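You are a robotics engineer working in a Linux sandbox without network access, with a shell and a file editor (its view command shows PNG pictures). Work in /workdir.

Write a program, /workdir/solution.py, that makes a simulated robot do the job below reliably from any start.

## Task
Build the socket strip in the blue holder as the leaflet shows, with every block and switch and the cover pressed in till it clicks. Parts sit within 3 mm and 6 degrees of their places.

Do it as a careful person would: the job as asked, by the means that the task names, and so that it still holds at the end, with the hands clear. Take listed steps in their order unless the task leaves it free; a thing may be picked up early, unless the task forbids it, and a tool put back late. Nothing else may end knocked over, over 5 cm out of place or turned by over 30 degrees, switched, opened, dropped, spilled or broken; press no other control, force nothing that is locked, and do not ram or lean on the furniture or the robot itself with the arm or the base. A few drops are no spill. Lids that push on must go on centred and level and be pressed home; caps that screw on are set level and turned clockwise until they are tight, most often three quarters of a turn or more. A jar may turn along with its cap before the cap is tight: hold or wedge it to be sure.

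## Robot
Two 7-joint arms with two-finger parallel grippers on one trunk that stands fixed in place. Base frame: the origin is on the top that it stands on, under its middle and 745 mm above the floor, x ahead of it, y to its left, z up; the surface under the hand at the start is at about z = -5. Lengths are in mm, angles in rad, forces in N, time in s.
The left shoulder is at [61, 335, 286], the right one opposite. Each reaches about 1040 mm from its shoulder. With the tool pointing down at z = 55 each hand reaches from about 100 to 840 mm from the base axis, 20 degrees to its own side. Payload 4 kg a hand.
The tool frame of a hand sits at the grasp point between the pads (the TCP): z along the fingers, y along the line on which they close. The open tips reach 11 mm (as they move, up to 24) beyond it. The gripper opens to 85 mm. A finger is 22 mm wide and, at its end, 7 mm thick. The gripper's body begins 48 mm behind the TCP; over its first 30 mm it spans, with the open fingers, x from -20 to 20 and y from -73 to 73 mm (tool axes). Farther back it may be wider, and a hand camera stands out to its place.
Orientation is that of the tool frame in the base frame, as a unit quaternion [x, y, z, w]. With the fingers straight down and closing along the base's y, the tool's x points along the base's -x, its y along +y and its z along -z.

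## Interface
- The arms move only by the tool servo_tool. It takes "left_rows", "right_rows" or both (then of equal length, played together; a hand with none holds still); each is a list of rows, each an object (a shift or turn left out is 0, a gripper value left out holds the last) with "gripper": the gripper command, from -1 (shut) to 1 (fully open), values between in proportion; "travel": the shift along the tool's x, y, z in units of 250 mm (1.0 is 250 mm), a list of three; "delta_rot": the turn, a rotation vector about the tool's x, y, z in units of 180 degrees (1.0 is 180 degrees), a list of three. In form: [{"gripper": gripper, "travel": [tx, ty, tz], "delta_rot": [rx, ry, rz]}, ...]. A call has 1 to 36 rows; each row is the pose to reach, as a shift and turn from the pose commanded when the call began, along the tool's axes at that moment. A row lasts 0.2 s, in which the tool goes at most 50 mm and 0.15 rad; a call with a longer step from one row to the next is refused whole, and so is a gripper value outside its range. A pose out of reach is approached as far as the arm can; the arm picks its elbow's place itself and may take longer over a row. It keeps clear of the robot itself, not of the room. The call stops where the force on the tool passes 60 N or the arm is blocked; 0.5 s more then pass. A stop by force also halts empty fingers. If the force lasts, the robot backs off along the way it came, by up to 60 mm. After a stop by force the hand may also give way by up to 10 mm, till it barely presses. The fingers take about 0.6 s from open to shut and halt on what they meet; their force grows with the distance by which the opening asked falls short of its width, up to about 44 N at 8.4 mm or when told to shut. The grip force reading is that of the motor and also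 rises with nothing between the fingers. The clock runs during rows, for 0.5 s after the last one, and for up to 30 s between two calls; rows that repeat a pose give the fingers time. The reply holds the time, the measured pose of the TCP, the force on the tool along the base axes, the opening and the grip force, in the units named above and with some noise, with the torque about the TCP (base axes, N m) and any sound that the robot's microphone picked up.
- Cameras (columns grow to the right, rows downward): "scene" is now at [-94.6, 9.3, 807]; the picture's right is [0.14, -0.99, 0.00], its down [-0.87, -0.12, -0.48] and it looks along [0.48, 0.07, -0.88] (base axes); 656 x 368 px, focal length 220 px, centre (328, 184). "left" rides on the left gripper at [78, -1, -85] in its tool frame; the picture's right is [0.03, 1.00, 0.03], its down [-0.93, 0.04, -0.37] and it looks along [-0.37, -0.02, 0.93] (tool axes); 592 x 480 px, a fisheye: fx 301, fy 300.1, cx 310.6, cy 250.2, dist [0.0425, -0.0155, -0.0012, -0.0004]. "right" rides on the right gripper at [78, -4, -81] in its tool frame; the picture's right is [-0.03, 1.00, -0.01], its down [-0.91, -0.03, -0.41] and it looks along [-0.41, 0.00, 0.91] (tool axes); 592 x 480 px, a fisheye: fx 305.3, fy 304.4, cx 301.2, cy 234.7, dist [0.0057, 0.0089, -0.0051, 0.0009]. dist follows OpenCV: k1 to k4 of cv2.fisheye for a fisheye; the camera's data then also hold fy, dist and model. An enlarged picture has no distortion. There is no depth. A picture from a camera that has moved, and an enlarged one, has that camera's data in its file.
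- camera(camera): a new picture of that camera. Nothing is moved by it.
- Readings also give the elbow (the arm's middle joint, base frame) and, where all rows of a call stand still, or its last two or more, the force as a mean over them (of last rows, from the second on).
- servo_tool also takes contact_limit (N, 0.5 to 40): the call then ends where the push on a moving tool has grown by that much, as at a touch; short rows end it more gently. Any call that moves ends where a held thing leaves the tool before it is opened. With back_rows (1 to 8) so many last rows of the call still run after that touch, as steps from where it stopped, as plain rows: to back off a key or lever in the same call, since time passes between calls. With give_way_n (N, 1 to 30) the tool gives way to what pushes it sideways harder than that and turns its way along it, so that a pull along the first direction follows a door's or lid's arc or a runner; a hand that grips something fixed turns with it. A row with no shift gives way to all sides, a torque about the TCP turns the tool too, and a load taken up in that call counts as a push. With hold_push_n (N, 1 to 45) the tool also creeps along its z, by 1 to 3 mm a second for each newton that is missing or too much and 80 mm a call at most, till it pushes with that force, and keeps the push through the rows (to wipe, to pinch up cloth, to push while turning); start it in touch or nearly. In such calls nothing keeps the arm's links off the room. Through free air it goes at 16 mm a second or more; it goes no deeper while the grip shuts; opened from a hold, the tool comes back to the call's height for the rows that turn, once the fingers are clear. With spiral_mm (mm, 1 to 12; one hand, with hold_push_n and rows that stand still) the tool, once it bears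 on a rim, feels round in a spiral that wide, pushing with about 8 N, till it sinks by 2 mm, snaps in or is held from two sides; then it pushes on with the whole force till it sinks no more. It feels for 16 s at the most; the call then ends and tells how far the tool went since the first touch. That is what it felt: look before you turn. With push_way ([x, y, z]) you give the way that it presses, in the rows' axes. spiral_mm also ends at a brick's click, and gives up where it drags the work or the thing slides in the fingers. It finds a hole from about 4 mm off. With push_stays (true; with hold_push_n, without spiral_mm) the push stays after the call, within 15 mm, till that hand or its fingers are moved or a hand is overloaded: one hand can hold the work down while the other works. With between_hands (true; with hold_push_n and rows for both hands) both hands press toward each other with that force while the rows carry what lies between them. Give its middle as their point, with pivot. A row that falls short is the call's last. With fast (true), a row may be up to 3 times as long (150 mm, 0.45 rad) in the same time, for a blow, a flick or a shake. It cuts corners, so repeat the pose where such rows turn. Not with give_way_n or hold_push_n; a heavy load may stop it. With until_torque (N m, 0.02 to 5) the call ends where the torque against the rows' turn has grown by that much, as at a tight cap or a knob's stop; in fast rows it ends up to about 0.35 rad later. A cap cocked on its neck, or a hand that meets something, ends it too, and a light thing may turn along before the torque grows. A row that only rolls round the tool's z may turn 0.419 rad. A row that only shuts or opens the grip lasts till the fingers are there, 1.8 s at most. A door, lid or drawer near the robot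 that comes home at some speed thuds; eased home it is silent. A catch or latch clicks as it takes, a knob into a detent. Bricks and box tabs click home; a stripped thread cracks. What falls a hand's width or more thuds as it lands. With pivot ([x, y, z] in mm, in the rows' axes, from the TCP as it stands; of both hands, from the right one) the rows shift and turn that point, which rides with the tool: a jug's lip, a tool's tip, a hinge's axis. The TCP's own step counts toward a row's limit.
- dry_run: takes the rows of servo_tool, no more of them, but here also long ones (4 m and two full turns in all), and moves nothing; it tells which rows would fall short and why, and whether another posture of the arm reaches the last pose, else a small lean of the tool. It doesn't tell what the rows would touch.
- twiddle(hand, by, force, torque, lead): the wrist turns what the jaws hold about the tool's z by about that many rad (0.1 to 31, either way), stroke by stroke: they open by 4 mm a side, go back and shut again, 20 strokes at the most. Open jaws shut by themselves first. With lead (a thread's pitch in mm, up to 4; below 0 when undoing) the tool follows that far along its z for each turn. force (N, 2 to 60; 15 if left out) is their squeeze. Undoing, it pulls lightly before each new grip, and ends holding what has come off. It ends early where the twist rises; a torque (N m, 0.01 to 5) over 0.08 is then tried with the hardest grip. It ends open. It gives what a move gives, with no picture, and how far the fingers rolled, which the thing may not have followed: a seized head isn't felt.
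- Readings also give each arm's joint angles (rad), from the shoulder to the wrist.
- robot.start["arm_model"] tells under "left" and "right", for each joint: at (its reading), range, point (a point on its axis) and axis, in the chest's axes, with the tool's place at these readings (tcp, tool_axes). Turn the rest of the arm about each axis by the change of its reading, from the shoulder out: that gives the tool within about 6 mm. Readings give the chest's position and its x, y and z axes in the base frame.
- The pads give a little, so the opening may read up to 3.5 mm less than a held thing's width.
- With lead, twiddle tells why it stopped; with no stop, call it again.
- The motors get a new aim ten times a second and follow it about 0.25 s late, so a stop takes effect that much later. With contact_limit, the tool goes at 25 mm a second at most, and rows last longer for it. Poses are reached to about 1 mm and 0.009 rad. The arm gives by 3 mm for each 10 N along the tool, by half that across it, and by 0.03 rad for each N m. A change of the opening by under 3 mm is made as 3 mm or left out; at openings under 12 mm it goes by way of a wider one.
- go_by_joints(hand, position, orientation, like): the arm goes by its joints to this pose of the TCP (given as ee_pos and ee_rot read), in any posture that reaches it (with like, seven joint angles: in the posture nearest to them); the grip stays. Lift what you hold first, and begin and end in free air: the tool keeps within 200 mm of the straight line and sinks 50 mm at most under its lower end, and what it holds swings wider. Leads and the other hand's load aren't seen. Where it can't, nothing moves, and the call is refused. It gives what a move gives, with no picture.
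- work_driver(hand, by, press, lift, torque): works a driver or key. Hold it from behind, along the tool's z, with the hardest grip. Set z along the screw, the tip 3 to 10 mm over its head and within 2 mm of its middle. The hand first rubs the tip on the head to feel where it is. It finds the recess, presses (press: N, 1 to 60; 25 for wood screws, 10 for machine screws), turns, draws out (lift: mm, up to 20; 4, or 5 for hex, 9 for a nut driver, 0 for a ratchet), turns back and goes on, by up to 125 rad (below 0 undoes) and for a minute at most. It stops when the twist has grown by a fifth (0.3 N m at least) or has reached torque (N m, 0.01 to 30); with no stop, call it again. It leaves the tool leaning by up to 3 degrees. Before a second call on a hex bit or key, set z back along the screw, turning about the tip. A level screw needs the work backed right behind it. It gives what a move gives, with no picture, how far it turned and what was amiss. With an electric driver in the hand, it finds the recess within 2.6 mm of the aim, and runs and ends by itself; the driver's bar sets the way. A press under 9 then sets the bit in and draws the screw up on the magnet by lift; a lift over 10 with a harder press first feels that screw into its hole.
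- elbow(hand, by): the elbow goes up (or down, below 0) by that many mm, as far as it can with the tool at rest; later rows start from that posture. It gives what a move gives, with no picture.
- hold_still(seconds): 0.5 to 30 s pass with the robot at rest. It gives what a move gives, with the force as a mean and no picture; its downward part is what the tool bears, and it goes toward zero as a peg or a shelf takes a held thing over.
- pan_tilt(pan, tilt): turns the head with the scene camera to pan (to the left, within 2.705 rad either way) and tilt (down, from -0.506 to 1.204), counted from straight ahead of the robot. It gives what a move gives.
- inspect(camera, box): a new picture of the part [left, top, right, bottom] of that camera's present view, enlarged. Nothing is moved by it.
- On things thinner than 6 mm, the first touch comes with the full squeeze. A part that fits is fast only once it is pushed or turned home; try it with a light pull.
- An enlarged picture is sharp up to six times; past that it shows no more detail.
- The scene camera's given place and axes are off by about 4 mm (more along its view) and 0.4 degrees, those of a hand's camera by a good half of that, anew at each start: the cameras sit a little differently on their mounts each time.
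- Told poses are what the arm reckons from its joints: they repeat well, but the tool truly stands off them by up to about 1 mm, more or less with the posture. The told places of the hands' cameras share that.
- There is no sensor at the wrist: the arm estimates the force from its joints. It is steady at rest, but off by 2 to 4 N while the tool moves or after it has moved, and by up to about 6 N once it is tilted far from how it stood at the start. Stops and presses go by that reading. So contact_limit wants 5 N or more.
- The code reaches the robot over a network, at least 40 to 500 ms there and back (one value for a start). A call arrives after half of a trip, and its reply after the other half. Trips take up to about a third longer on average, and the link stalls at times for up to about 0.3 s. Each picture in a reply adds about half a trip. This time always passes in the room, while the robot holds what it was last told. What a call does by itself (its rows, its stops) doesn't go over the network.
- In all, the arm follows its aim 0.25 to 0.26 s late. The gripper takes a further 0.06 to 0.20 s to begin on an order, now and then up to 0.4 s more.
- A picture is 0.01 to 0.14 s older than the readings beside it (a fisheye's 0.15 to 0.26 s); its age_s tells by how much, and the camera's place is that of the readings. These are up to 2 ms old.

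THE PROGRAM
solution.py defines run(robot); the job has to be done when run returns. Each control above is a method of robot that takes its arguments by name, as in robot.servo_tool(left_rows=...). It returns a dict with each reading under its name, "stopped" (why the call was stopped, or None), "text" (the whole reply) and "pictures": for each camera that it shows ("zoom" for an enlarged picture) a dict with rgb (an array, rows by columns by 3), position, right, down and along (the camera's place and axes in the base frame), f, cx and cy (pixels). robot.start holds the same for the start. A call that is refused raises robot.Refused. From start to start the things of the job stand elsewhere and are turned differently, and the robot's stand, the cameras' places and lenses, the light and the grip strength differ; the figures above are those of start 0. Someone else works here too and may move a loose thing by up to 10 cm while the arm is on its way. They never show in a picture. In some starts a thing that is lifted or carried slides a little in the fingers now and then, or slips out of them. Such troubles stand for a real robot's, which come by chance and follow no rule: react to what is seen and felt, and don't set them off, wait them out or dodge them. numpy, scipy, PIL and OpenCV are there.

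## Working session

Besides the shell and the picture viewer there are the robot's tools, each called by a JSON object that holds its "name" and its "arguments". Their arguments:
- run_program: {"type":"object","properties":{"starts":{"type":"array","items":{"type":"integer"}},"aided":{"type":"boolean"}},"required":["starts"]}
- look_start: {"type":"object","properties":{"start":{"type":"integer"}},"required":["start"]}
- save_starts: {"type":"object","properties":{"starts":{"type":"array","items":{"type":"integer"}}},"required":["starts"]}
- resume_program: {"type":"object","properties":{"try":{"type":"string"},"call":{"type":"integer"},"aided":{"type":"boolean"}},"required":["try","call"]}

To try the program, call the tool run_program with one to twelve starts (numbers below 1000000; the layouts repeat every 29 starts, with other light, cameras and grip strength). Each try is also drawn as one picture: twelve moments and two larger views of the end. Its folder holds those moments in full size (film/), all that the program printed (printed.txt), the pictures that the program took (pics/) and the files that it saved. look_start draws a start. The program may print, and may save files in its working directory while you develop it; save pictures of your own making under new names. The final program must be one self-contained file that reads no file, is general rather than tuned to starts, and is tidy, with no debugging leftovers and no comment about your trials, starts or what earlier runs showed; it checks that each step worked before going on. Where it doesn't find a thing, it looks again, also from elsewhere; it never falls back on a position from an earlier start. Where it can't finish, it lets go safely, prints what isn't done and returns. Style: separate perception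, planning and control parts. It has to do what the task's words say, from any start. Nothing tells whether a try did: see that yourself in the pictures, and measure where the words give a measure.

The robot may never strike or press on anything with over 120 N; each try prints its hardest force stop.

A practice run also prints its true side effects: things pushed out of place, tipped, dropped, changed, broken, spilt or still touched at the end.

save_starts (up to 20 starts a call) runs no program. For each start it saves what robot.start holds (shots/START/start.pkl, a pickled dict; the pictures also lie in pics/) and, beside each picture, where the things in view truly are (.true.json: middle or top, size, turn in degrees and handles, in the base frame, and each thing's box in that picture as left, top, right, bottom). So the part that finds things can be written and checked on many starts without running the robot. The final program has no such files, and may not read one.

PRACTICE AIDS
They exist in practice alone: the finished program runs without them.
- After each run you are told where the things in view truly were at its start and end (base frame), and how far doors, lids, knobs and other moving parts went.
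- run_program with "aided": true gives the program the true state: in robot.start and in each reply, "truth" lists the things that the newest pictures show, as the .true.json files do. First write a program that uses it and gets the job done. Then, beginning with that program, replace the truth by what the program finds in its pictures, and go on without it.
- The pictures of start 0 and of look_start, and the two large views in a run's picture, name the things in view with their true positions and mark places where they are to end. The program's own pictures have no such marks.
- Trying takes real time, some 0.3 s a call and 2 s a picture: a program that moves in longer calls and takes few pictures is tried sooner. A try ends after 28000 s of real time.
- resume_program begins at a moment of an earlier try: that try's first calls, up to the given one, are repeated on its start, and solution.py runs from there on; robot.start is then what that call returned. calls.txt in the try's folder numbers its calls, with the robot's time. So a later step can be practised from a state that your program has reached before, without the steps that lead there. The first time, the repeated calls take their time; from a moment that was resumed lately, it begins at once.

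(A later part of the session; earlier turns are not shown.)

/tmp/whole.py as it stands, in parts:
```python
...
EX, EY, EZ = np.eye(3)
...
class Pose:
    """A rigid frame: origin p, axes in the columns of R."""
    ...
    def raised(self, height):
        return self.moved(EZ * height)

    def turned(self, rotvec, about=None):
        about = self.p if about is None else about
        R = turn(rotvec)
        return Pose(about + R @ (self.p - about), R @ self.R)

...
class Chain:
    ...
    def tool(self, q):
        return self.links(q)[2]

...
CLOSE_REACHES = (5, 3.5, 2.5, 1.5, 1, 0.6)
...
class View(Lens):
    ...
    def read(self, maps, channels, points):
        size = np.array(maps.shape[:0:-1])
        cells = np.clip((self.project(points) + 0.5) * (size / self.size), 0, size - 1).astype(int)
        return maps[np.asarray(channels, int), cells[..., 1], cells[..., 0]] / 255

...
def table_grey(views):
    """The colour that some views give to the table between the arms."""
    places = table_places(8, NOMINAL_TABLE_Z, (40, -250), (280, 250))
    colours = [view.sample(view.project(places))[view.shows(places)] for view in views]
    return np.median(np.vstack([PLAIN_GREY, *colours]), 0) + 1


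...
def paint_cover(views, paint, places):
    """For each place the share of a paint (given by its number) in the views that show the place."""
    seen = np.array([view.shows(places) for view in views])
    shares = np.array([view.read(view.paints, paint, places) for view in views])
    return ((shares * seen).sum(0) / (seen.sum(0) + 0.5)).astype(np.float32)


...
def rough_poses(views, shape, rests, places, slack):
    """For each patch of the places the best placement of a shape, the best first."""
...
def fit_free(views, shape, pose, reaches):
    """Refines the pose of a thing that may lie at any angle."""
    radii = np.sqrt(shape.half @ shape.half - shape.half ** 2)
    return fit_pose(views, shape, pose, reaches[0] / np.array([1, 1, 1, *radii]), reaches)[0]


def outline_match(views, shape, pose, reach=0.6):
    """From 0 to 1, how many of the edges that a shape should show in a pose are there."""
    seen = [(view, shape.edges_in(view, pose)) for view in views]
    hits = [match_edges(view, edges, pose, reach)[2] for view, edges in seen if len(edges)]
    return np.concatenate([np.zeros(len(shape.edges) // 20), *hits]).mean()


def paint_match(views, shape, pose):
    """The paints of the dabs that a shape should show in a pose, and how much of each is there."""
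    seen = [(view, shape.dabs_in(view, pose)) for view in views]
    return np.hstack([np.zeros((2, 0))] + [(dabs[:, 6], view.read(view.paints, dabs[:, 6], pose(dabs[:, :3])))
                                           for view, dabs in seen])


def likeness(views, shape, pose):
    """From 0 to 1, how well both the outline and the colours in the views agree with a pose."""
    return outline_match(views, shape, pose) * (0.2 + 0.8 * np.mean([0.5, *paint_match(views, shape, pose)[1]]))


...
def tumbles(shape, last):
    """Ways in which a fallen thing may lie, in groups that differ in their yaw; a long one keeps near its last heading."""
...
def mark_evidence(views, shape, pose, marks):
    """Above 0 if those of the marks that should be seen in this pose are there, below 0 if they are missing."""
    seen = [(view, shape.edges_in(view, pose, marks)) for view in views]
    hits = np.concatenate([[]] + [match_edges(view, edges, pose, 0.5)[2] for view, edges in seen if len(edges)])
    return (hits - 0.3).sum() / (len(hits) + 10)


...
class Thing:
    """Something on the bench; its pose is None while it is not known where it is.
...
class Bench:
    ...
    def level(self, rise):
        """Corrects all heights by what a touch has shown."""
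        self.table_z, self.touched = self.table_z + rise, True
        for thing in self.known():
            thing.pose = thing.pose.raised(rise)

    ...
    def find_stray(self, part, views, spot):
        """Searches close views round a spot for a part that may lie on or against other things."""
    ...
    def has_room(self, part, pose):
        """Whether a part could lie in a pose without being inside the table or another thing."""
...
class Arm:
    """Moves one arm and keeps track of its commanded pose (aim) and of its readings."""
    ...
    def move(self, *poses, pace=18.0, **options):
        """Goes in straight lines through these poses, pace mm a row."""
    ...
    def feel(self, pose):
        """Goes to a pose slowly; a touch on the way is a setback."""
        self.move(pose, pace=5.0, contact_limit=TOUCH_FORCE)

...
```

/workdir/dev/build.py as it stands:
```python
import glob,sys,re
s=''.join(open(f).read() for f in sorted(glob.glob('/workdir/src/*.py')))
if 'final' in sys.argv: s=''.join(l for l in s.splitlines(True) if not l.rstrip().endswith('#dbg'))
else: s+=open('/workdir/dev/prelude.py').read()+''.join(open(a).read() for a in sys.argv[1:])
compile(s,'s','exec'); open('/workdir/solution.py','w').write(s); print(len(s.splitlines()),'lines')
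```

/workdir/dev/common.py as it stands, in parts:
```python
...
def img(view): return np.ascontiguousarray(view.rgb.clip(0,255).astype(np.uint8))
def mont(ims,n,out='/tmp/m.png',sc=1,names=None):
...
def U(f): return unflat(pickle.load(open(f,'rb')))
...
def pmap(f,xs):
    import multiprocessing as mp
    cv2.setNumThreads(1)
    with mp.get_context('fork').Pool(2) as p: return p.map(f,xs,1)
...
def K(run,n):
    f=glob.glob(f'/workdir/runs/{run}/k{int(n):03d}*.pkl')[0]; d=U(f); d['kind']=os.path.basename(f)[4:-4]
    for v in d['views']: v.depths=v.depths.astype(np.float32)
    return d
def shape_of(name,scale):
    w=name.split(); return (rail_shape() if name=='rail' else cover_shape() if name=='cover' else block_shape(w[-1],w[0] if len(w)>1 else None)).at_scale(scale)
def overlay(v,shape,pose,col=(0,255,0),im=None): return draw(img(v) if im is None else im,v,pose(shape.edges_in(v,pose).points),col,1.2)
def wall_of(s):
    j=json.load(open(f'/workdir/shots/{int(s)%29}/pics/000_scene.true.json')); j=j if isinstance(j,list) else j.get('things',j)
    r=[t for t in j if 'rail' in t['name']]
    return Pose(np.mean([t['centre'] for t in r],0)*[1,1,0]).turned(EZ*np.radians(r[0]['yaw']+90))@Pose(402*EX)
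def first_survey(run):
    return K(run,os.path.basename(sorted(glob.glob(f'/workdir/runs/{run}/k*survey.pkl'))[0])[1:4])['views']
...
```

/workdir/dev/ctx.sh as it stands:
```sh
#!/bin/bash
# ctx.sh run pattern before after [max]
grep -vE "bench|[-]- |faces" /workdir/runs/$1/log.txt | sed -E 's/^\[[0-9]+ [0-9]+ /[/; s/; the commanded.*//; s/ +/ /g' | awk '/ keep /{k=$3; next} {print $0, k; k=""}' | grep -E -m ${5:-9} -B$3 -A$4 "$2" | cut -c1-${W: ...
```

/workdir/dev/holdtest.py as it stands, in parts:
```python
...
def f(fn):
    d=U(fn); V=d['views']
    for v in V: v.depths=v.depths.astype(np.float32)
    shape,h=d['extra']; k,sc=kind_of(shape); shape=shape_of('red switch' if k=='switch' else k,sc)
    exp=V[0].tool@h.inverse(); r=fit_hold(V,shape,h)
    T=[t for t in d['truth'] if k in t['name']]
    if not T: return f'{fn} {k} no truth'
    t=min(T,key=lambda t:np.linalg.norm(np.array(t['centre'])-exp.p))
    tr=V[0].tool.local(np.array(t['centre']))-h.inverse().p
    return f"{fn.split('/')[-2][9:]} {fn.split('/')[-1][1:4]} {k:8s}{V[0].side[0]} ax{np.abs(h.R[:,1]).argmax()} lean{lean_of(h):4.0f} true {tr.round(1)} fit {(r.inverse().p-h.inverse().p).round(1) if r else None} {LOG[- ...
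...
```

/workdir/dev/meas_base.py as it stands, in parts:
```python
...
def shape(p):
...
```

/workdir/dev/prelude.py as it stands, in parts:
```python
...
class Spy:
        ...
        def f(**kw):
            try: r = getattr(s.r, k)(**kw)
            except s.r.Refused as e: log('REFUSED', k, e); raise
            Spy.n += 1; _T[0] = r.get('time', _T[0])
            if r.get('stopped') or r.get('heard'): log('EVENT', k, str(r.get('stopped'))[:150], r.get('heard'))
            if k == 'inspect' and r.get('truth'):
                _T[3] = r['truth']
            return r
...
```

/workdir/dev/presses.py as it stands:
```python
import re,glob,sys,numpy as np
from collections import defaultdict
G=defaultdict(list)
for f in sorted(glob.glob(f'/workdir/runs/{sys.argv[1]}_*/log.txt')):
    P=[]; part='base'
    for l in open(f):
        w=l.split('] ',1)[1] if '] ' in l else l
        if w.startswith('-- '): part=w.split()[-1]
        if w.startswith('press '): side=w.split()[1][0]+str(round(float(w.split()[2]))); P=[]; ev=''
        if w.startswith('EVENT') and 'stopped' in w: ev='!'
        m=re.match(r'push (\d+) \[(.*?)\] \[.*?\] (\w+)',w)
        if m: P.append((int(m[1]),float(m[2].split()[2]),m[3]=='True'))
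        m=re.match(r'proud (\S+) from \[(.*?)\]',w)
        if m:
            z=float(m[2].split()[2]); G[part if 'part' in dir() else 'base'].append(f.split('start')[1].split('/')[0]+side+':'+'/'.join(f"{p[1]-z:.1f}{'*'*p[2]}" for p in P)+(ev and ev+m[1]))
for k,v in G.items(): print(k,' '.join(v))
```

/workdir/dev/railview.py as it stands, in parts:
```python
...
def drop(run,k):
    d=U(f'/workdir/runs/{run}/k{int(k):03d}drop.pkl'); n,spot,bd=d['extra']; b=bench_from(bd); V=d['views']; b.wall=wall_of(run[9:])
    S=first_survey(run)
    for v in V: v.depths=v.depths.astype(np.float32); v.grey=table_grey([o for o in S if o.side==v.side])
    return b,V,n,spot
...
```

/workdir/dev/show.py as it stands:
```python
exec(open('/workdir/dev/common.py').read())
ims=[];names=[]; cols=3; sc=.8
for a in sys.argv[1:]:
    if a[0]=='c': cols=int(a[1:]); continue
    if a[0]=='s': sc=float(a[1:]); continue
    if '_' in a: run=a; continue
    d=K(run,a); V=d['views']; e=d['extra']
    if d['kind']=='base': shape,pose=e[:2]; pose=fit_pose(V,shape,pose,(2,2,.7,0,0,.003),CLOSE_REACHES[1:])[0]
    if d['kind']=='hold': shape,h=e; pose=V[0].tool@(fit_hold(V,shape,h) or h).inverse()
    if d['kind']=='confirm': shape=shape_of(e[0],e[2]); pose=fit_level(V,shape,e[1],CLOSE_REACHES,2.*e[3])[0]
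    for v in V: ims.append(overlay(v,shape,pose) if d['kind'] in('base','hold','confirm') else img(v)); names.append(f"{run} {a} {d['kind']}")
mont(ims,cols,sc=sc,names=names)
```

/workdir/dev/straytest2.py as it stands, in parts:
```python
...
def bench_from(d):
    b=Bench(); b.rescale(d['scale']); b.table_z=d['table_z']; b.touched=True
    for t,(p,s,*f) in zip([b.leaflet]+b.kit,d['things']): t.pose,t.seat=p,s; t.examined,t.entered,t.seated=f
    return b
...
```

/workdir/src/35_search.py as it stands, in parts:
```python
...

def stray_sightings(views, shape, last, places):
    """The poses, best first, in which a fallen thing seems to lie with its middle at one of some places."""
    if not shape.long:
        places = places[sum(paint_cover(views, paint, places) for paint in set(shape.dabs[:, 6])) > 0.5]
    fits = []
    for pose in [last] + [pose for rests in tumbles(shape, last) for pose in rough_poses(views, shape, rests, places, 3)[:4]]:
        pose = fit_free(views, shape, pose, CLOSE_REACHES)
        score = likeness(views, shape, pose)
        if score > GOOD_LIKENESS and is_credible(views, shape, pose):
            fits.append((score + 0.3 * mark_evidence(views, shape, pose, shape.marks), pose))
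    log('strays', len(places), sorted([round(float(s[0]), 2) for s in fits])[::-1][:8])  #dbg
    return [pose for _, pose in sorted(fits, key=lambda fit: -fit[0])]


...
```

View /workdir/runs/054_start127/film.png

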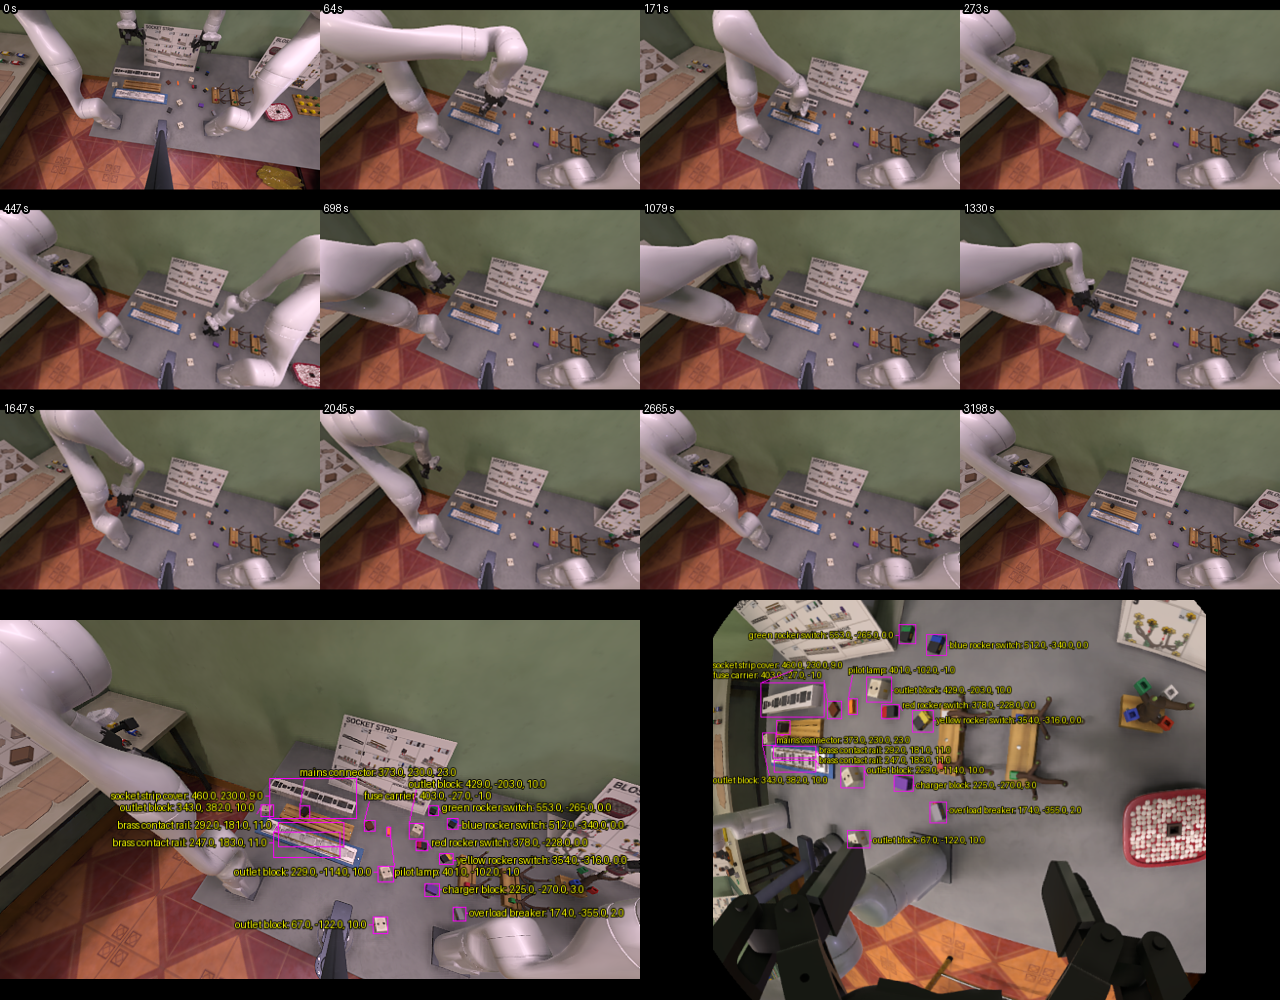

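```bash
cd /workdir && W=180 dev/ctx.sh 054_start127 "go_by_joints stopped" 6 8 1; cat > /tmp/t.py <<'E'
exec(open('/workdir/dev/common.py').read())
T=np.array([373,230,23.]); ims=[]
for n in range(19,30):
    try: d=K('054_start127',n)
    except IndexError: continue
    if d['kind']!='drop': continue
    name,spot,bd=d['extra']; 
    if np.abs(spot-T)[:2].max()>100: continue
    V=d['views']; shape=shape_of(name,bd['scale']); print(n,spot,len(V))
    for flip in (0,np.pi):
        pose=fit_free(V,shape,Pose(T).turned(EX*flip).turned(EZ*np.radians(71)),CLOSE_REACHES)
        print('  ',pose.p,likeness(V,shape,pose),outline_match(V,shape,pose),paint_match(V,shape,pose)[1].mean(),mark_evidence(V,shape,pose,shape.marks),[ (p,paint_cover(V,p,T[None])) for p in set(shape.dabs[:,6])])
    if len(ims)<8: ims+=[overlay(v,shape,pose) if len(ims) else img(v) for v in V]
mont(ims,4,sc=.7)
E
python /tmp/t.py
```

```text
[c238] confirm mains 1 0.81 [ 1.59 0.13 -0. ] 0.43 True at [ 291.59 -199.87 4.02] k016confirm
[c244] grip 30.33 30.4 
[c254] hold [(0.47, [0.0, 0.4, -0.1], 0.1), (0.84, [0.4, 0.0, 3.4], -1.6)] k017hold
[c259] route mains 43.78 4 [('r', 0, 30, 3, 290, -200), ('r', 0, 30, 3, 280, 348)] 
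[c263] confirm mains 1 0.83 [-0.99 -2.72 -0. ] 0.06 True at [ 289.01 -202.72 10.09] k018confirm
[c270] grip 30.33 30.4 
[c272] EVENT go_by_joints stopped (right hand): the held thing left the tool 
[c274] SETBACK the right arm fell short: stopped (right hand): the held thing left the tool 
[c318] strays 607 [] k020drop
[c334] strays 961 [] k021drop
[c350] strays 1586 [] k022drop
[c366] strays 602 [] k023drop
[c382] strays 1323 [] k024drop
[c398] strays 870 [] k025drop
[c415] strays 201 [] k026drop
20 [372.54 247.84  12.9 ] 4
   [373.58 230.49  22.86] 0.4086694347369015 0.8636723508860424 0.3331269349845201 0.4740643509133068 [(np.float64(11.0), array([0.89], dtype=float32))]
   [373.57 230.5   22.81] 0.4182772410962687 0.8839772623864455 0.3331269349845202 0.14004732601027195 [(np.float64(11.0), array([0.89], dtype=float32))]
21 [282.54 247.84  12.9 ] 4
   [373.61 230.52  23.05] 0.4192913176933546 0.8167232770881727 0.38823529411764707 0.3942913811690449 [(np.float64(11.0), array([0.89], dtype=float32))]
   [373.61 230.52  23.01] 0.4307010004808806 0.8389478095875073 0.38823529411764707 0.10023946892962224 [(np.float64(11.0), array([0.89], dtype=float32))]
22 [372.54 157.84  12.9 ] 4
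   [373.43 231.03  22.83] 0.43719964531056166 0.849338353667736 0.38963585434173664 0.461494253854891 [(np.float64(11.0), array([0.75], dtype=float32))]
   [373.38 231.03  22.86] 0.44040941159169117 0.8580986453919367 0.38767507002801116 0.16131387523957277 [(np.float64(11.0), array([0.75], dtype=float32))]
24 [462.54 247.84  12.9 ] 4
   [373.3  230.62  22.77] 0.39426693436804305 0.8625165737812828 0.31580882352941175 0.5597469735506874 [(np.float64(11.0), array([0.44], dtype=float32))]
   [373.26 230.62  22.8 ] 0.3770391336866119 0.8248282405170383 0.31580882352941175 0.14779394681767377 [(np.float64(11.0), array([0.44], dtype=float32))]
25 [282.54 157.84  12.9 ] 4
   [373.79 230.8   23.34] 0.4690433045980768 0.8040742364538459 0.4782608695652174 0.45182981398944944 [(np.float64(11.0), array([0.57], dtype=float32))]
   [373.79 230.8   23.19] 0.4620494917098896 0.7920848429312393 0.4782608695652174 0.0728582846590243 [(np.float64(11.0), array([0.57], dtype=float32))]
27 [462.54 157.84  12.9 ] 4
   [373.19 230.89  22.78] 0.4575628299125722 0.8803478321524947 0.3941176470588235 0.5307522522487675 [(np.float64(11.0), array([0.66], dtype=float32))]
   [373.19 230.88  22.83] 0.43977240362614367 0.8455819095041932 0.3945533769063181 0.1251894100860085 [(np.float64(11.0), array([0.66], dtype=float32))]
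```

View /tmp/m.png

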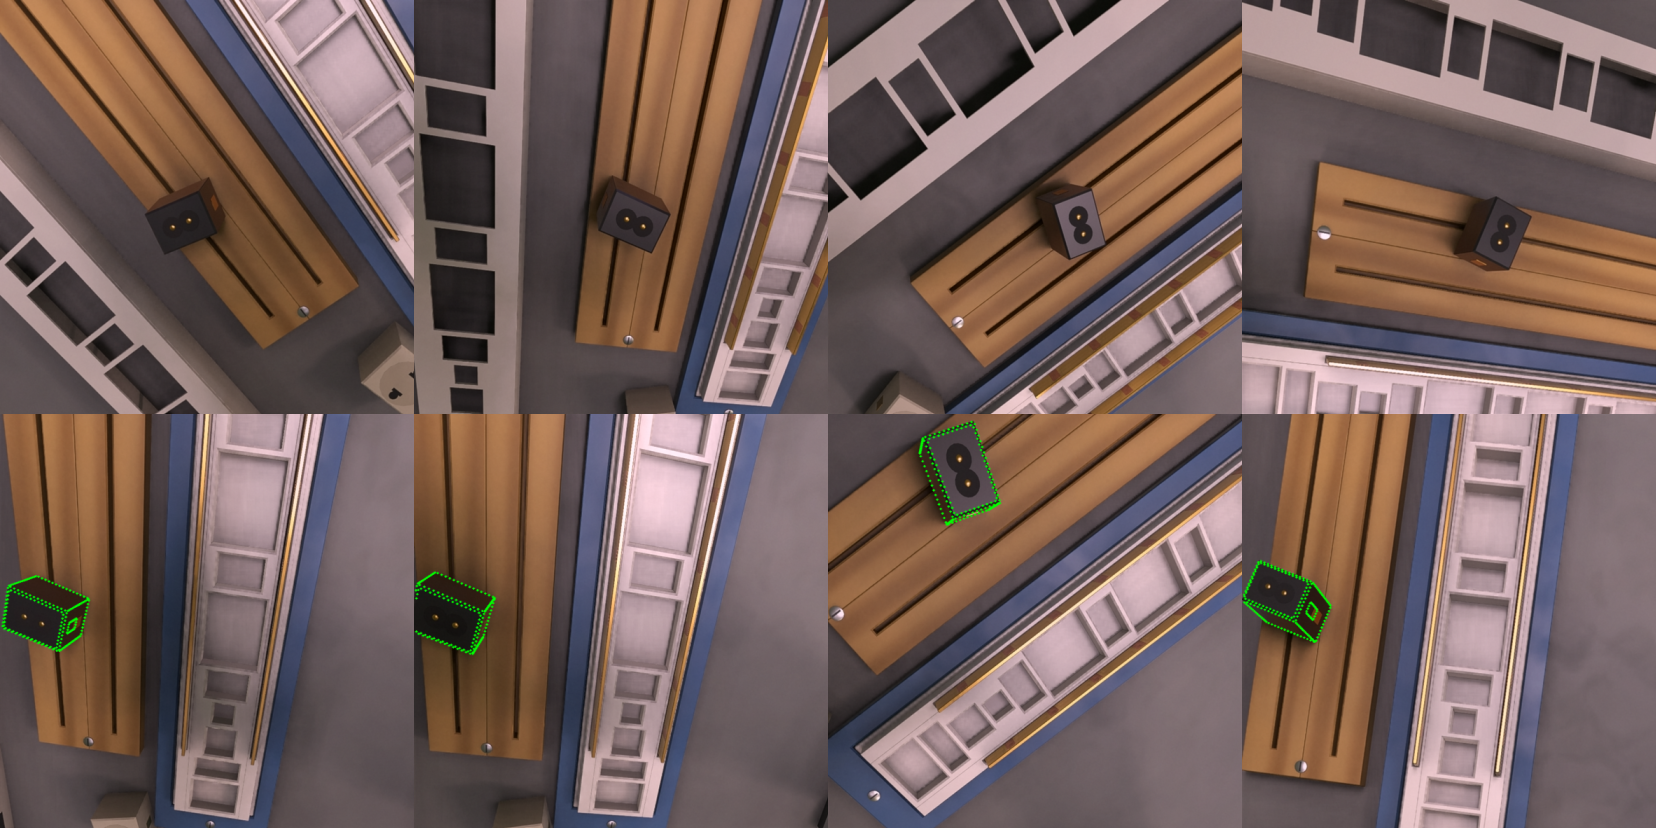

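```bash
cd /workdir && cat dev/straytest2.py; ls runs/*/k*drop.pkl | sed 's/\/k.*//' | uniq -c; cat /tmp/leaf.txt
```

```text
exec(open('/workdir/dev/common.py').read())
def bench_from(d):
    b=Bench(); b.rescale(d['scale']); b.table_z=d['table_z']; b.touched=True
    for t,(p,s,*f) in zip([b.leaflet]+b.kit,d['things']): t.pose,t.seat=p,s; t.examined,t.entered,t.seated=f
    return b
def log(*a): pass
def one(f):
    run=f.split('/')[-2]; d=U(f); n,spot,bd=d['extra']; b=bench_from(bd); V=d['views']; b.level(.9*('027' in f)); b.wall=wall_of(run[9:])
    S=first_survey(run)
    for v in V: v.depths=v.depths.astype(np.float32); v.grey=table_grey([o for o in S if o.side==v.side])
    part=[p for p in b.parts if str(p)==n and not p.pose][0]; part.last_pose=Pose(spot,b.base.pose.R)
    if len(V)<2: return
    b.find_stray(part,V,spot); pose=part.pose
    T=[t for t in d['truth'] if (part.colour or part.kind)+' ' in t['name']+' ']
    if not pose:
        if T and min(np.linalg.norm((t['centre']-spot)[:2]) for t in T)<100: print(f[14:-8],n,'MISSED',flush=True)
        return
    sh=part.shape; pm=paint_match(V,sh,pose)
    print(f[14:-8],n,'err',T and round(min(np.linalg.norm(t['centre']-pose.p) for t in T)),'like %.2f out %.2f fine %.2f marks %.2f'%(likeness(V,sh,pose),outline_match(V,sh,pose),outline_match(V,sh,pose,.3),mark_evidence(V,sh,pose,sh.marks)),'paint',[round(float(pm[1][pm[0]==p].mean()),2) for p in set(pm[0])],'low %.0f'%(sh.body.placed(pose).corners()[:,2].min()-b.table_z),flush=True)
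fs=[f for a in sys.argv[1:] for f in sorted(glob.glob(f'/workdir/runs/{a}drop.pkl'))]
pmap(one,fs)
      3 runs/027_start3
      3 runs/027_start4
      7 runs/027_start5
      7 runs/027_start6
      3 runs/027_start7
      3 runs/027_start8
     29 runs/029_start60
      7 runs/029_start66
     39 runs/039_start14
     15 runs/042_start2946
      1 runs/042_start43
      1 runs/049_start100
      1 runs/049_start104
      5 runs/049_start105
      1 runs/049_start111
      1 runs/051_start112
     12 runs/051_start115
      1 runs/051_start118
      5 runs/052_start151
     11 runs/052_start180
     72 runs/054_start127
      4 runs/054_start180
```

```bash
cd /workdir && cat > dev/straytest3.py <<'E'
exec(open('/workdir/dev/straytest2.py').read().split('def one')[0])
def one(f):
    run=f.split('/')[-2]; d=U(f); n,spot,bd=d['extra']; b=bench_from(bd); V=d['views']; b.level(.9*('027' in f)); b.wall=wall_of(run[9:])
    if len(V)<2: return
    S=first_survey(run)
    for v in V: v.depths=v.depths.astype(np.float32); v.grey=table_grey([o for o in S if o.side==v.side])
    for name in dict.fromkeys([n,'mains','fuse','breaker','red switch']):
        src=[p for p in b.parts if str(p)==name][0]
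        if src.shape.long: continue
        part=Thing(src.kind,src.shape,src.colour); part.last_pose=Pose(spot,b.base.pose.R); rows=[]
        def stray_sightings(views,shape,last,places):
            places = places[sum(paint_cover(views, paint, places) for paint in set(shape.dabs[:, 6])) > 0.35]
            for pose in [pose for rests in tumbles(shape, last) for pose in rough_poses(views, shape, rests, places, 3)[:4]]:
                pose = fit_free(views, shape, pose, CLOSE_REACHES); o=outline_match(views,shape,pose)
                if o>.62 and b.has_room(part,pose):
                    pm=paint_match(views,shape,pose)
                    rows.append((round(float(o),2),round(float(likeness(views,shape,pose)),2),[round(float(np.mean([.5,*pm[1][pm[0]==p]])),2) for p in set(pm[0])],round(float(mark_evidence(views,shape,pose,shape.marks)),2),round(float(outline_match(views,shape,pose,.3)),2),pose.p.round().tolist()))
            return []
        globals()['stray_sightings']=stray_sightings
        b.find_stray(part,V,spot); rows.sort(reverse=True); kept=[]
        for r in rows:
            if all(np.linalg.norm(np.subtract(r[-1],k[-1]))>15 for k in kept): kept.append(r); print(f[14:-8],'|',n,'|',name,'|',r,flush=True)
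fs=[]
for r in sorted(set(os.path.dirname(f) for f in glob.glob('/workdir/runs/*/k*drop.pkl'))):
    g=sorted(glob.glob(r+'/k*drop.pkl')); fs+=g[:7]+g[7::6]
print(len(fs),flush=True)
pmap(one,fs)
print('done')
E
sleep 420; cat /tmp/leaf.txt
```

```text
015_start0  -4 (0.81, 0, 1, 0.85) [(0.58, 1, 61, 0.6)]
054_start134  4 (0.81, 1, 240, 0.84) [(0.61, 6, 186, 0.63)]
015_start5  2 (0.83, 1, 0, 0.85) [(0.63, 4, 41, 0.65)]
015_start7  -2 (0.82, 1, 0, 0.84) [(0.57, 5, 57, 0.6)]
020_start1  9 (0.83, 2, 0, 0.89) [(0.56, 3, 56, 0.62)]
020_start0  -4 (0.81, 0, 3, 0.85) [(0.58, 8, 23, 0.62)]
020_start3  -4 (0.71, 0, 0, 0.73) [(0.55, 3, 25, 0.58)]
020_start4  -6 (0.84, 0, 1, 0.88) [(0.6, 3, 101, 0.59)]
020_start5  2 (0.83, 1, 0, 0.84) [(0.63, 2, 41, 0.65)]
020_start7  -2 (0.83, 1, 0, 0.84) [(0.56, 5, 58, 0.6)]
022_start1  9 (0.83, 3, 0, 0.89) [(0.58, 2, 63, 0.61)]
022_start10  2 (0.82, 2, 2, 0.87) [(0.6, 6, 50, 0.62)]
022_start11  -2 (0.79, 1, 3, 0.83) [(0.57, 6, 107, 0.59)]
022_start3  -4 (0.73, 0, 0, 0.75) [(0.57, 3, 25, 0.61)]
022_start2  1 (0.77, 7, 4, 0.84) [(0.61, 1, 103, 0.67)]
022_start4  -6 (0.84, 0, 0, 0.88) [(0.6, 3, 101, 0.59)]
022_start6  2 (0.76, 0, 0, 0.84) [(0.55, 3, 102, 0.58)]
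022_start7  -2 (0.83, 0, 0, 0.84) [(0.56, 5, 58, 0.59)]
022_start8  -2 (0.85, 0, 2, 0.91) [(0.56, 3, 45, 0.63)]
027_start1  9 (0.83, 3, 0, 0.89) [(0.58, 2, 63, 0.62)]
022_start9  -5 (0.82, 1, 4, 0.85) [(0.57, 5, 102, 0.61)]
027_start3  -4 (0.74, 0, 0, 0.76) [(0.56, 4, 42, 0.58)]
027_start2  1 (0.76, 8, 4, 0.83) [(0.61, 1, 103, 0.67)]
027_start5  2 (0.82, 1, 0, 0.84) [(0.62, 4, 61, 0.64)]
027_start4  -6 (0.84, 0, 0, 0.88) [(0.6, 5, 101, 0.59)]
027_start6  2 (0.77, 0, 0, 0.84) [(0.54, 3, 103, 0.56)]
027_start7  -2 (0.82, 1, 0, 0.84) [(0.56, 5, 58, 0.6)]
029_start58  -4 (0.83, 0, 0, 0.84) [(0.65, 3, 109, 0.65)]
027_start8  -2 (0.85, 0, 2, 0.91) [(0.57, 3, 45, 0.63)]
029_start59  9 (0.8, 0, 0, 0.88) [(0.58, 2, 104, 0.66)]
029_start60  1 (0.86, 0, 0, 0.89) [(0.68, 22, 44, 0.72)]
029_start61  -5 (0.83, 0, 1, 0.84) [(0.6, 3, 46, 0.63)]
029_start62  -7 (0.75, 1, 3, 0.78) [(0.57, 4, 44, 0.58)]
029_start63  0 (0.87, 1, 542, 0.89) [(0.61, 3, 570, 0.63)]
029_start64  2 (0.74, 1, 5, 0.82) [(0.58, 3, 99, 0.64)]
029_start65  -2 (0.82, 0, 0, 0.88) [(0.59, 2, 58, 0.61)]
029_start66  -2 (0.82, 0, 0, 0.88) [(0.57, 2, 44, 0.63)]
029_start67  -5 (0.8, 0, 2, 0.85) [(0.55, 6, 107, 0.56)]
029_start68  2 (0.86, 0, 1, 0.86) [(0.59, 13, 102, 0.61)]
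029_start69  -2 (0.86, 0, 0, 0.89) [(0.6, 4, 51, 0.64)]
039_start12  -1 (0.84, 0, 0, 0.88) [(0.65, 2, 53, 0.69)]
039_start13  0 (0.85, 0, 3, 0.87) [(0.61, 4, 23, 0.66)]
039_start14  -2 (0.86, 0, 0, 0.92) [(0.61, 4, 57, 0.64)]
039_start15  0 (0.89, 0, 0, 0.9) [(0.63, 3, 43, 0.66)]
039_start16  -1 (0.89, 1, 0, 0.9) [(0.59, 4, 44, 0.61)]
039_start18  -3 (0.85, 2, 4, 0.89) [(0.63, 7, 60, 0.66)]
039_start19  0 (0.82, 0, 515, 0.86) [(0.56, 2, 532, 0.6)]
039_start21  -5 (0.81, 1, 0, 0.82) [(0.63, 3, 54, 0.65)]
039_start20  3 (0.81, 3, 2, 0.85) [(0.67, 4, 42, 0.67)]
042_start22  1 (0.78, 0, 2, 0.84) [(0.61, 7, 103, 0.64)]
042_start23  1 (0.83, 0, 0, 0.85) [(0.7, 2, 18, 0.72)]
042_start25  -1 (0.85, 0, 0, 0.87) [(0.65, 5, 27, 0.67)]
042_start24  -9 (0.83, 1, 0, 0.85) [(0.63, 14, 52, 0.64)]
042_start26  3 (0.81, 1, 4, 0.85) [(0.59, 6, 47, 0.64)]
042_start27  7 (0.79, 0, 0, 0.81) [(0.59, 11, 54, 0.63)]
042_start28  2 (0.83, 0, 0, 0.87) [(0.63, 3, 103, 0.67)]
042_start2946  -2 (0.78, 0, 0, 0.83) [(0.6, 2, 109, 0.63)]
042_start43  -2 (0.84, 0, 0, 0.93) [(0.58, 3, 58, 0.64)]
042_start48  6 (0.88, 0, 0, 0.91) [(0.65, 2, 33, 0.69)]
052_start115  2 (0.8, 1, 0, 0.87) [(0.57, 5, 102, 0.63)]
052_start117  10 (0.73, 1, 0, 0.83) [(0.52, 4, 103, 0.61)]
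052_start124  -2 (0.9, 0, 0, 0.91) [(0.68, 3, 37, 0.71)]
052_start122  2 (0.76, 0, 0, 0.82) [(0.57, 3, 57, 0.6)]
052_start146  9 (0.76, 1, 0, 0.83) [(0.53, 18, 187, 0.55)]
052_start144  2 (0.82, 1, 0, 0.85) [(0.54, 9, 44, 0.59)]
052_start175  9 (0.74, 4, 0, 0.82) [(0.56, 1, 107, 0.6)]
052_start151  2 (0.74, 1, 0, 0.82) [(0.55, 2, 44, 0.6)]
052_start180  2 (0.75, 0, 0, 0.77) [(0.56, 6, 100, 0.65)]
```

```bash
cd /workdir && (python dev/straytest3.py > /tmp/stray3.txt 2>&1 &); W=190 dev/ctx.sh 054_start129 "passed its limit" 9 14 1; echo; echo; python dev/presses.py 054_start130 2>&1 | tail -22
```

```text
[c852] push 16 [237.9 213.6 65.3] [2.5, -0.3, 14.7] False [-1.69 0.52] 
[c853] EVENT servo_tool None snap 
[c853] push 20 [235.8 214.4 61.5] [2.4, 0.8, 16.7] True [ 0.5 -0.33] 
[c855] proud -0.89 
[c861] confirm blue switch 1 0.89 [-0.56 0.4 -0. ] 0.16 True at [ 41.58 -114.79 -0.22] k082confirm
[c861] route blue switch 164.63 82 [('l', 0, 24, 2, 42, -115), ('l', 0, 24, 2, 254, -38), ('l', 40, 24, 6, 254, -38), ('l', 50, 24, 6, 182, -128), ('l', 0, 15, 7, 182, -128), ('l', 0, 15, 7,
[c867] confirm blue switch 1 0.84 [-0.22 -1.4 0. ] 0.18 True at [ 41.35 -116.19 -0.22] k083confirm
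[c871] grip 24.14 24.0 
[c875] hold [(0.9, [-0.2, -0.0, -0.3], 0.5), (0.83, [0.0, -0.0, -0.5], 0.8)] k084hold
[c877] EVENT servo_tool stopped in row 8 (left hand): the force on the tool passed its limit at 60 N (the readings are from after the stop) 
[c879] EVENT servo_tool stopped in row 3 (left hand): the held thing left the tool 
[c880] SETBACK the left arm fell short: stopped in row 8 (left hand): the force on the tool passed its limit at 60 N (the readings are from after the stop) 
[c914] confirm blue switch 1 0.89 [ 0.16 -1. -0. ] 0.93 True at [263.26 -39.71 -0.22] k086confirm
[c914] route blue switch 100.6 12 [('l', 40, 24, 5, 263, -40), ('l', 50, 24, 5, 308, -200), ('l', 0, 15, 7, 308, -200), ('l', 0, 15, 7, 238, 151)] 
[c918] confirm blue switch 1 0.86 [-1.5 0.1 -0. ] 0.25 True at [261.76 -39.61 -0.22] k087confirm
[c925] grip 24.14 24.0 
[c930] hold [(0.93, [-0.6, -0.0, -0.1], -0.0), (0.84, [-0.7, -0.0, -0.0], 0.1)] k088hold
[c935] route blue switch 50.34 2 [('l', 0, 15, 7, 308, -200), ('l', 0, 15, 7, 238, 151)] 
[c940] confirm blue switch 1 0.88 [ 0.32 -1. -0. ] 0.01 True at [ 308.32 -201. 9.34] k089confirm
[c944] grip 15.09 15.2 
[c948] hold [(0.88, [-0.7, 0.1, -0.5], -0.7), (0.81, [-0.5, 0.1, -1.0], -0.5)] k090hold
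[c950] base 1 0.47 [-0.39 -0.35 0. ] -95.56 at [248. 251.57 10.65] k091base
[c956] insert 11.88 6.5 [-0.89 0.41 7.78] 
[c959] press left 0.0 [ 0. 0. 19.94] 
```

```bash
cd /workdir && grep -E "^ *8(7[0-9]|80)\b" runs/054_start129/calls.txt | cut -c1-420; ls runs/054_start129 | head -5; ls runs/054_start129/film; cat dev/presses.py | head -30
```

```text
870 1577.0 s servo_tool
871 1578.2 s servo_tool
872 1580.1 s servo_tool
873 1582.2 s go_by_joints
874 1583.3 s hold_still
875 1583.5 s inspect
876 1585.3 s servo_tool
877 1587.5 s servo_tool
878 1588.4 s servo_tool
879 1589.3 s servo_tool
880 1590.6 s servo_tool
calls.txt
film
film.png
k001wall.pkl
k002survey.pkl
00_0s.png
01_54s.png
02_132s.png
03_220s.png
04_313s.png
05_483s.png
06_667s.png
07_967s.png
08_1143s.png
09_1407s.png
10_1653s.png
11_1966s.png
import re,glob,sys,numpy as np
from collections import defaultdict
G=defaultdict(list)
for f in sorted(glob.glob(f'/workdir/runs/{sys.argv[1]}_*/log.txt')):
    P=[]; part='base'
    for l in open(f):
        w=l.split('] ',1)[1] if '] ' in l else l
        if w.startswith('-- '): part=w.split()[-1]
        if w.startswith('press '): side=w.split()[1][0]+str(round(float(w.split()[2]))); P=[]; ev=''
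        if w.startswith('EVENT') and 'stopped' in w: ev='!'
        m=re.match(r'push (\d+) \[(.*?)\] \[.*?\] (\w+)',w)
        if m: P.append((int(m[1]),float(m[2].split()[2]),m[3]=='True'))
        m=re.match(r'proud (\S+) from \[(.*?)\]',w)
        if m:
            z=float(m[2].split()[2]); G[part if 'part' in dir() else 'base'].append(f.split('start')[1].split('/')[0]+side+':'+'/'.join(f"{p[1]-z:.1f}{'*'*p[2]}" for p in P)+(ev and ev+m[1]))
for k,v in G.items(): print(k,' '.join(v))
```

```bash
cd /workdir && cat dev/exp_spike.py; grep -l "passed its limit" runs/04[2-9]*/log.txt runs/05*/log.txt; for r in $(grep -l "passed its limit" runs/049*/log.txt); do W=190 dev/ctx.sh $(basename $(dirname $r)) "passed its limit" 7 5 1; done; python dev/show.py 054_start129 83 84 86 c3 s1
```

```text
def run(robot):
    robot = Spy(robot)
    arm = Arm(robot, 'left')
    print(arm.tool.p, arm.q, robot.start['left_elbow'])
    spot = arm.aim(FINGERTIPS)
    for force in PRESS_STAGES[:6]:
        aim = arm.aim.moved((spot - arm.tool(FINGERTIPS)) * (0.8, 0.8, 0))
        try:
            arm.play([aim] * 5, hold_push_n=force, push_way=(-aim.R[2]).tolist())
        except Setback as e:
            print(str(e)[:140]); print(arm.tool.p, arm.q); break
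        print(force, arm.tool.p, arm.force, arm.q, arm.clicked)
        if arm.clicked: break
runs/042_start25/log.txt
runs/049_start108/log.txt
runs/054_start129/log.txt
[c446] confirm lamp 1 0.79 [ 0.37 0.08 -0. ] 0.34 True at [ 470.37 -253.92 -0.05] k039confirm
[c450] EVENT servo_tool stopped in row 1 (left hand): the held thing left the tool 
[c450] grip 11.49 0.0 
[c451] SETBACK the fingers missed the lamp 
[c485] confirm lamp 1 0.86 [-0.64 0.71 -0. ] 0.48 True at [ 481.77 -265.32 -0.05] k041confirm
[c485] route lamp 125.3 21 [('r', 40, 11, 5, 482, -265), ('r', 50, 11, 5, 200, -20), ('l', 0, 11, 2, 200, -20), ('l', 0, 11, 2, 312, 339)] 
[c491] confirm lamp 1 0.77 [-0.27 0.57 0. ] 0.09 True at [ 481.51 -264.75 -0.05] k042confirm
[c495] EVENT servo_tool stopped in row 1 (right hand): the force on the tool passed its limit at 60 N (the readings are from after the stop) 
[c495] grip 11.49 0.0 
[c496] SETBACK the fingers missed the lamp 
[c529] confirm lamp 1 0.88 [-1.51 -1.33 -0. ] 179.1 True at [ 528.92 -309.41 -0.05] k044confirm
[c529] route lamp 148.08 15 [('l', 20, 33, 10, 529, -309), ('l', 20, 33, 10, 290, -200), ('l', 40, 11, 0, 290, -200), ('l', 50, 11, 0, 290, -200), ('l', 0, 11, 2, 290, -200), ('l', 0, 11, 2,
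[c533] confirm lamp 1 0.89 [0.45 0.59 0. ] 0.18 True at [ 529.37 -308.82 -0.05] k045confirm
hold [(0.9, [-0.2, -0.0, -0.3], 0.5), (0.83, [0.0, -0.0, -0.5], 0.8)]
```

View /tmp/m.png

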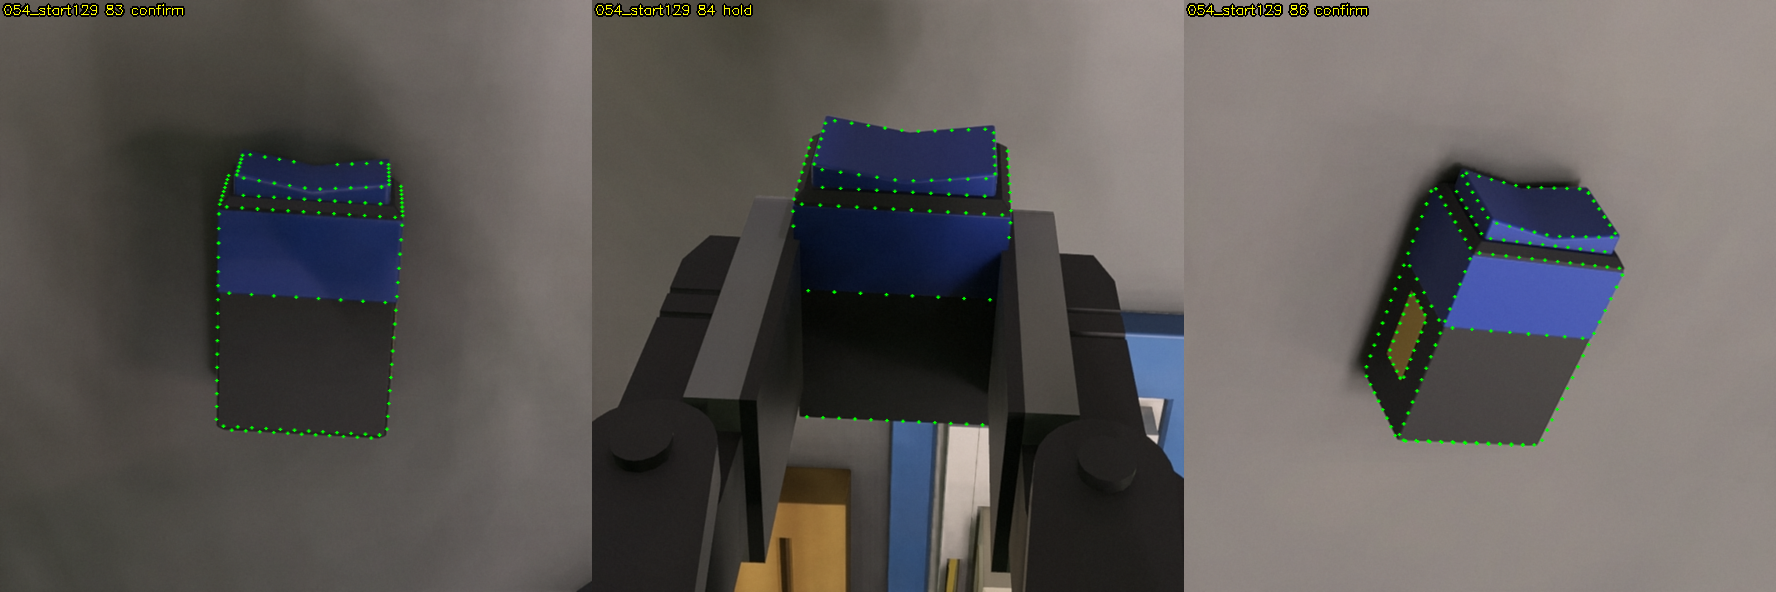

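```bash
cd /workdir && cat > dev/exp_lower.py <<'E'
def run(robot):
    robot = Spy(robot)
    arm = Arm(robot, 'left')
    print(arm.tool.p, arm.q, robot.start['left_elbow'], arm.opening, robot.start['right_ee_pos'], robot.start['right_elbow'])
    top = arm.aim
    for dz in (20, 30, 32, 34, 35, 36, 37, 38, 39):
        try: arm.move(top.raised(-dz), pace=2.0)
        except Setback as e: print(str(e)[:140]); break
        print(dz, arm.tool.p, arm.force, arm.opening)
    arm.move(top)
    try: arm.feel(top.raised(-35))
    except Setback as e: print(str(e)[:140])
    print(arm.tool.p, arm.force, arm.opening)
E
python dev/build.py dev/exp_lower.py
```

```text
2409 lines
```

{"name": "resume_program", "arguments": {"try": "054_start129", "call": 876}}

```text
start 129: the program ran to its end; ended at 1598 s after 12 calls; force stops 0; side effects: ps switch10 is still touched; picture: runs/055_start129/film.png
truly, at the start (base frame, mm): brass contact rail middle [316.0, 246.0, 6.0], turned -96.0 degrees; brass contact rail middle [351.0, 242.0, 6.0], turned -96.0 degrees; mains connector middle [236.0, -38.0, 3.0], turned 150.0 degrees; fuse carrier middle [236.0, -96.0, -2.0], turned 19.0 degrees; overload breaker middle [378.0, 448.0, 1.0], turned -100.0 degrees; pilot lamp middle [482.0, 228.0, -2.0], turned 89.0 degrees; red rocker switch middle [376.0, -55.0, -1.0], turned 15.0 degrees; outlet block middle [327.0, 69.0, 9.0], turned -101.0 degrees; yellow rocker switch middle [453.0, 15.0, -1.0], turned 84.0 degrees; outlet block middle [88.0, 38.0, 9.0], turned 176.0 degrees; green rocker switch middle [463.0, -73.0, -1.0], turned -44.0 degrees; outlet block middle [123.0, 109.0, 9.0], turned 36.0 degrees; blue rocker switch middle [40.0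, -117.0, -1.0], turned -114.0 degrees; outlet block middle [447.0, -217.0, 9.0], turned 144.0 degrees; charger block middle [155.0, -18.0, 2.0], turned 169.0 degrees; socket strip cover middle [412.0, 236.0, 8.0], turned -96.0 degrees
truly, at the end (base frame, mm): brass contact rail middle [270.0, 250.0, 10.0], turned -96.0 degrees; brass contact rail middle [225.0, 254.0, 10.0], turned -96.0 degrees; overload breaker middle [259.0, 376.0, 19.0], turned -95.0 degrees; red rocker switch middle [256.0, 339.0, 18.0], turned -96.0 degrees; outlet block middle [234.0, 121.0, 17.0], turned -96.0 degrees; yellow rocker switch middle [255.0, 275.0, 21.0], turned 84.0 degrees; outlet block middle [247.0, 245.0, 17.0], turned 85.0 degrees; green rocker switch middle [243.0, 214.0, 19.0], turned 85.0 degrees; outlet block middle [252.0, 305.0, 23.0], turned 84.0 degrees; blue rocker switch middle [254.0, -39.0, -1.0], turned -8.0 degrees; outlet block middle [240.0, 183.0, 17.0], turned -95.0 degrees; charger block middle [155.0, -18.0, 2.0], turned 169.0 degrees; socket strip cover middle [412.0, 236.0, 8.0], turned -96.0 degrees; socket strip base middle [247.0, 253.0, 3.0], turned -96.0 degrees; red banded branch middle [221.0, -352.0, 32.0], turned -68.0 degrees; white banded branch middle [315.0, -355.0, 32.0], turned -144.0 degrees
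[254.1 -38.6  56.6] [-1.1   0.62  0.02  1.93 -0.01  0.59  0.6 ] [176.0, 114.1, 627.9] 24.0 [238.9, -563.9, 335.9] [76.0, -391.9, 702.0]
20 [253.9 -38.2  36.6] [0.6, 0.7, 0.7] 24.0
30 [254.  -38.7  26.7] [1.1, -0.2, 1.2] 24.0
32 [254.2 -38.5  24.5] [0.9, 0.0, 0.7] 24.0
34 [253.9 -38.2  23.3] [0.4, 0.7, 0.8] 24.0
35 [254.1 -38.5  22.1] [0.9, 0.8, 1.4] 24.0
36 [254.4 -38.4  20.7] [1.9, 0.7, 1.5] 24.0
37 [254.2 -38.5  19.8] [1.8, 0.4, 1.3] 24.0
38 [254.2 -38.6  19.3] [1.0, -0.1, 2.7] 24.0
39 [254.2 -38.6  19.3] [0.8, 0.3, 4.6] 24.0
the left arm fell short: stopped in row 8 (left hand): the force on the tool changed by as much as was asked; the commanded pose now lies on
[254.3 -38.7  24.7] [2.1, 0.9, 0.7] 24.0
```

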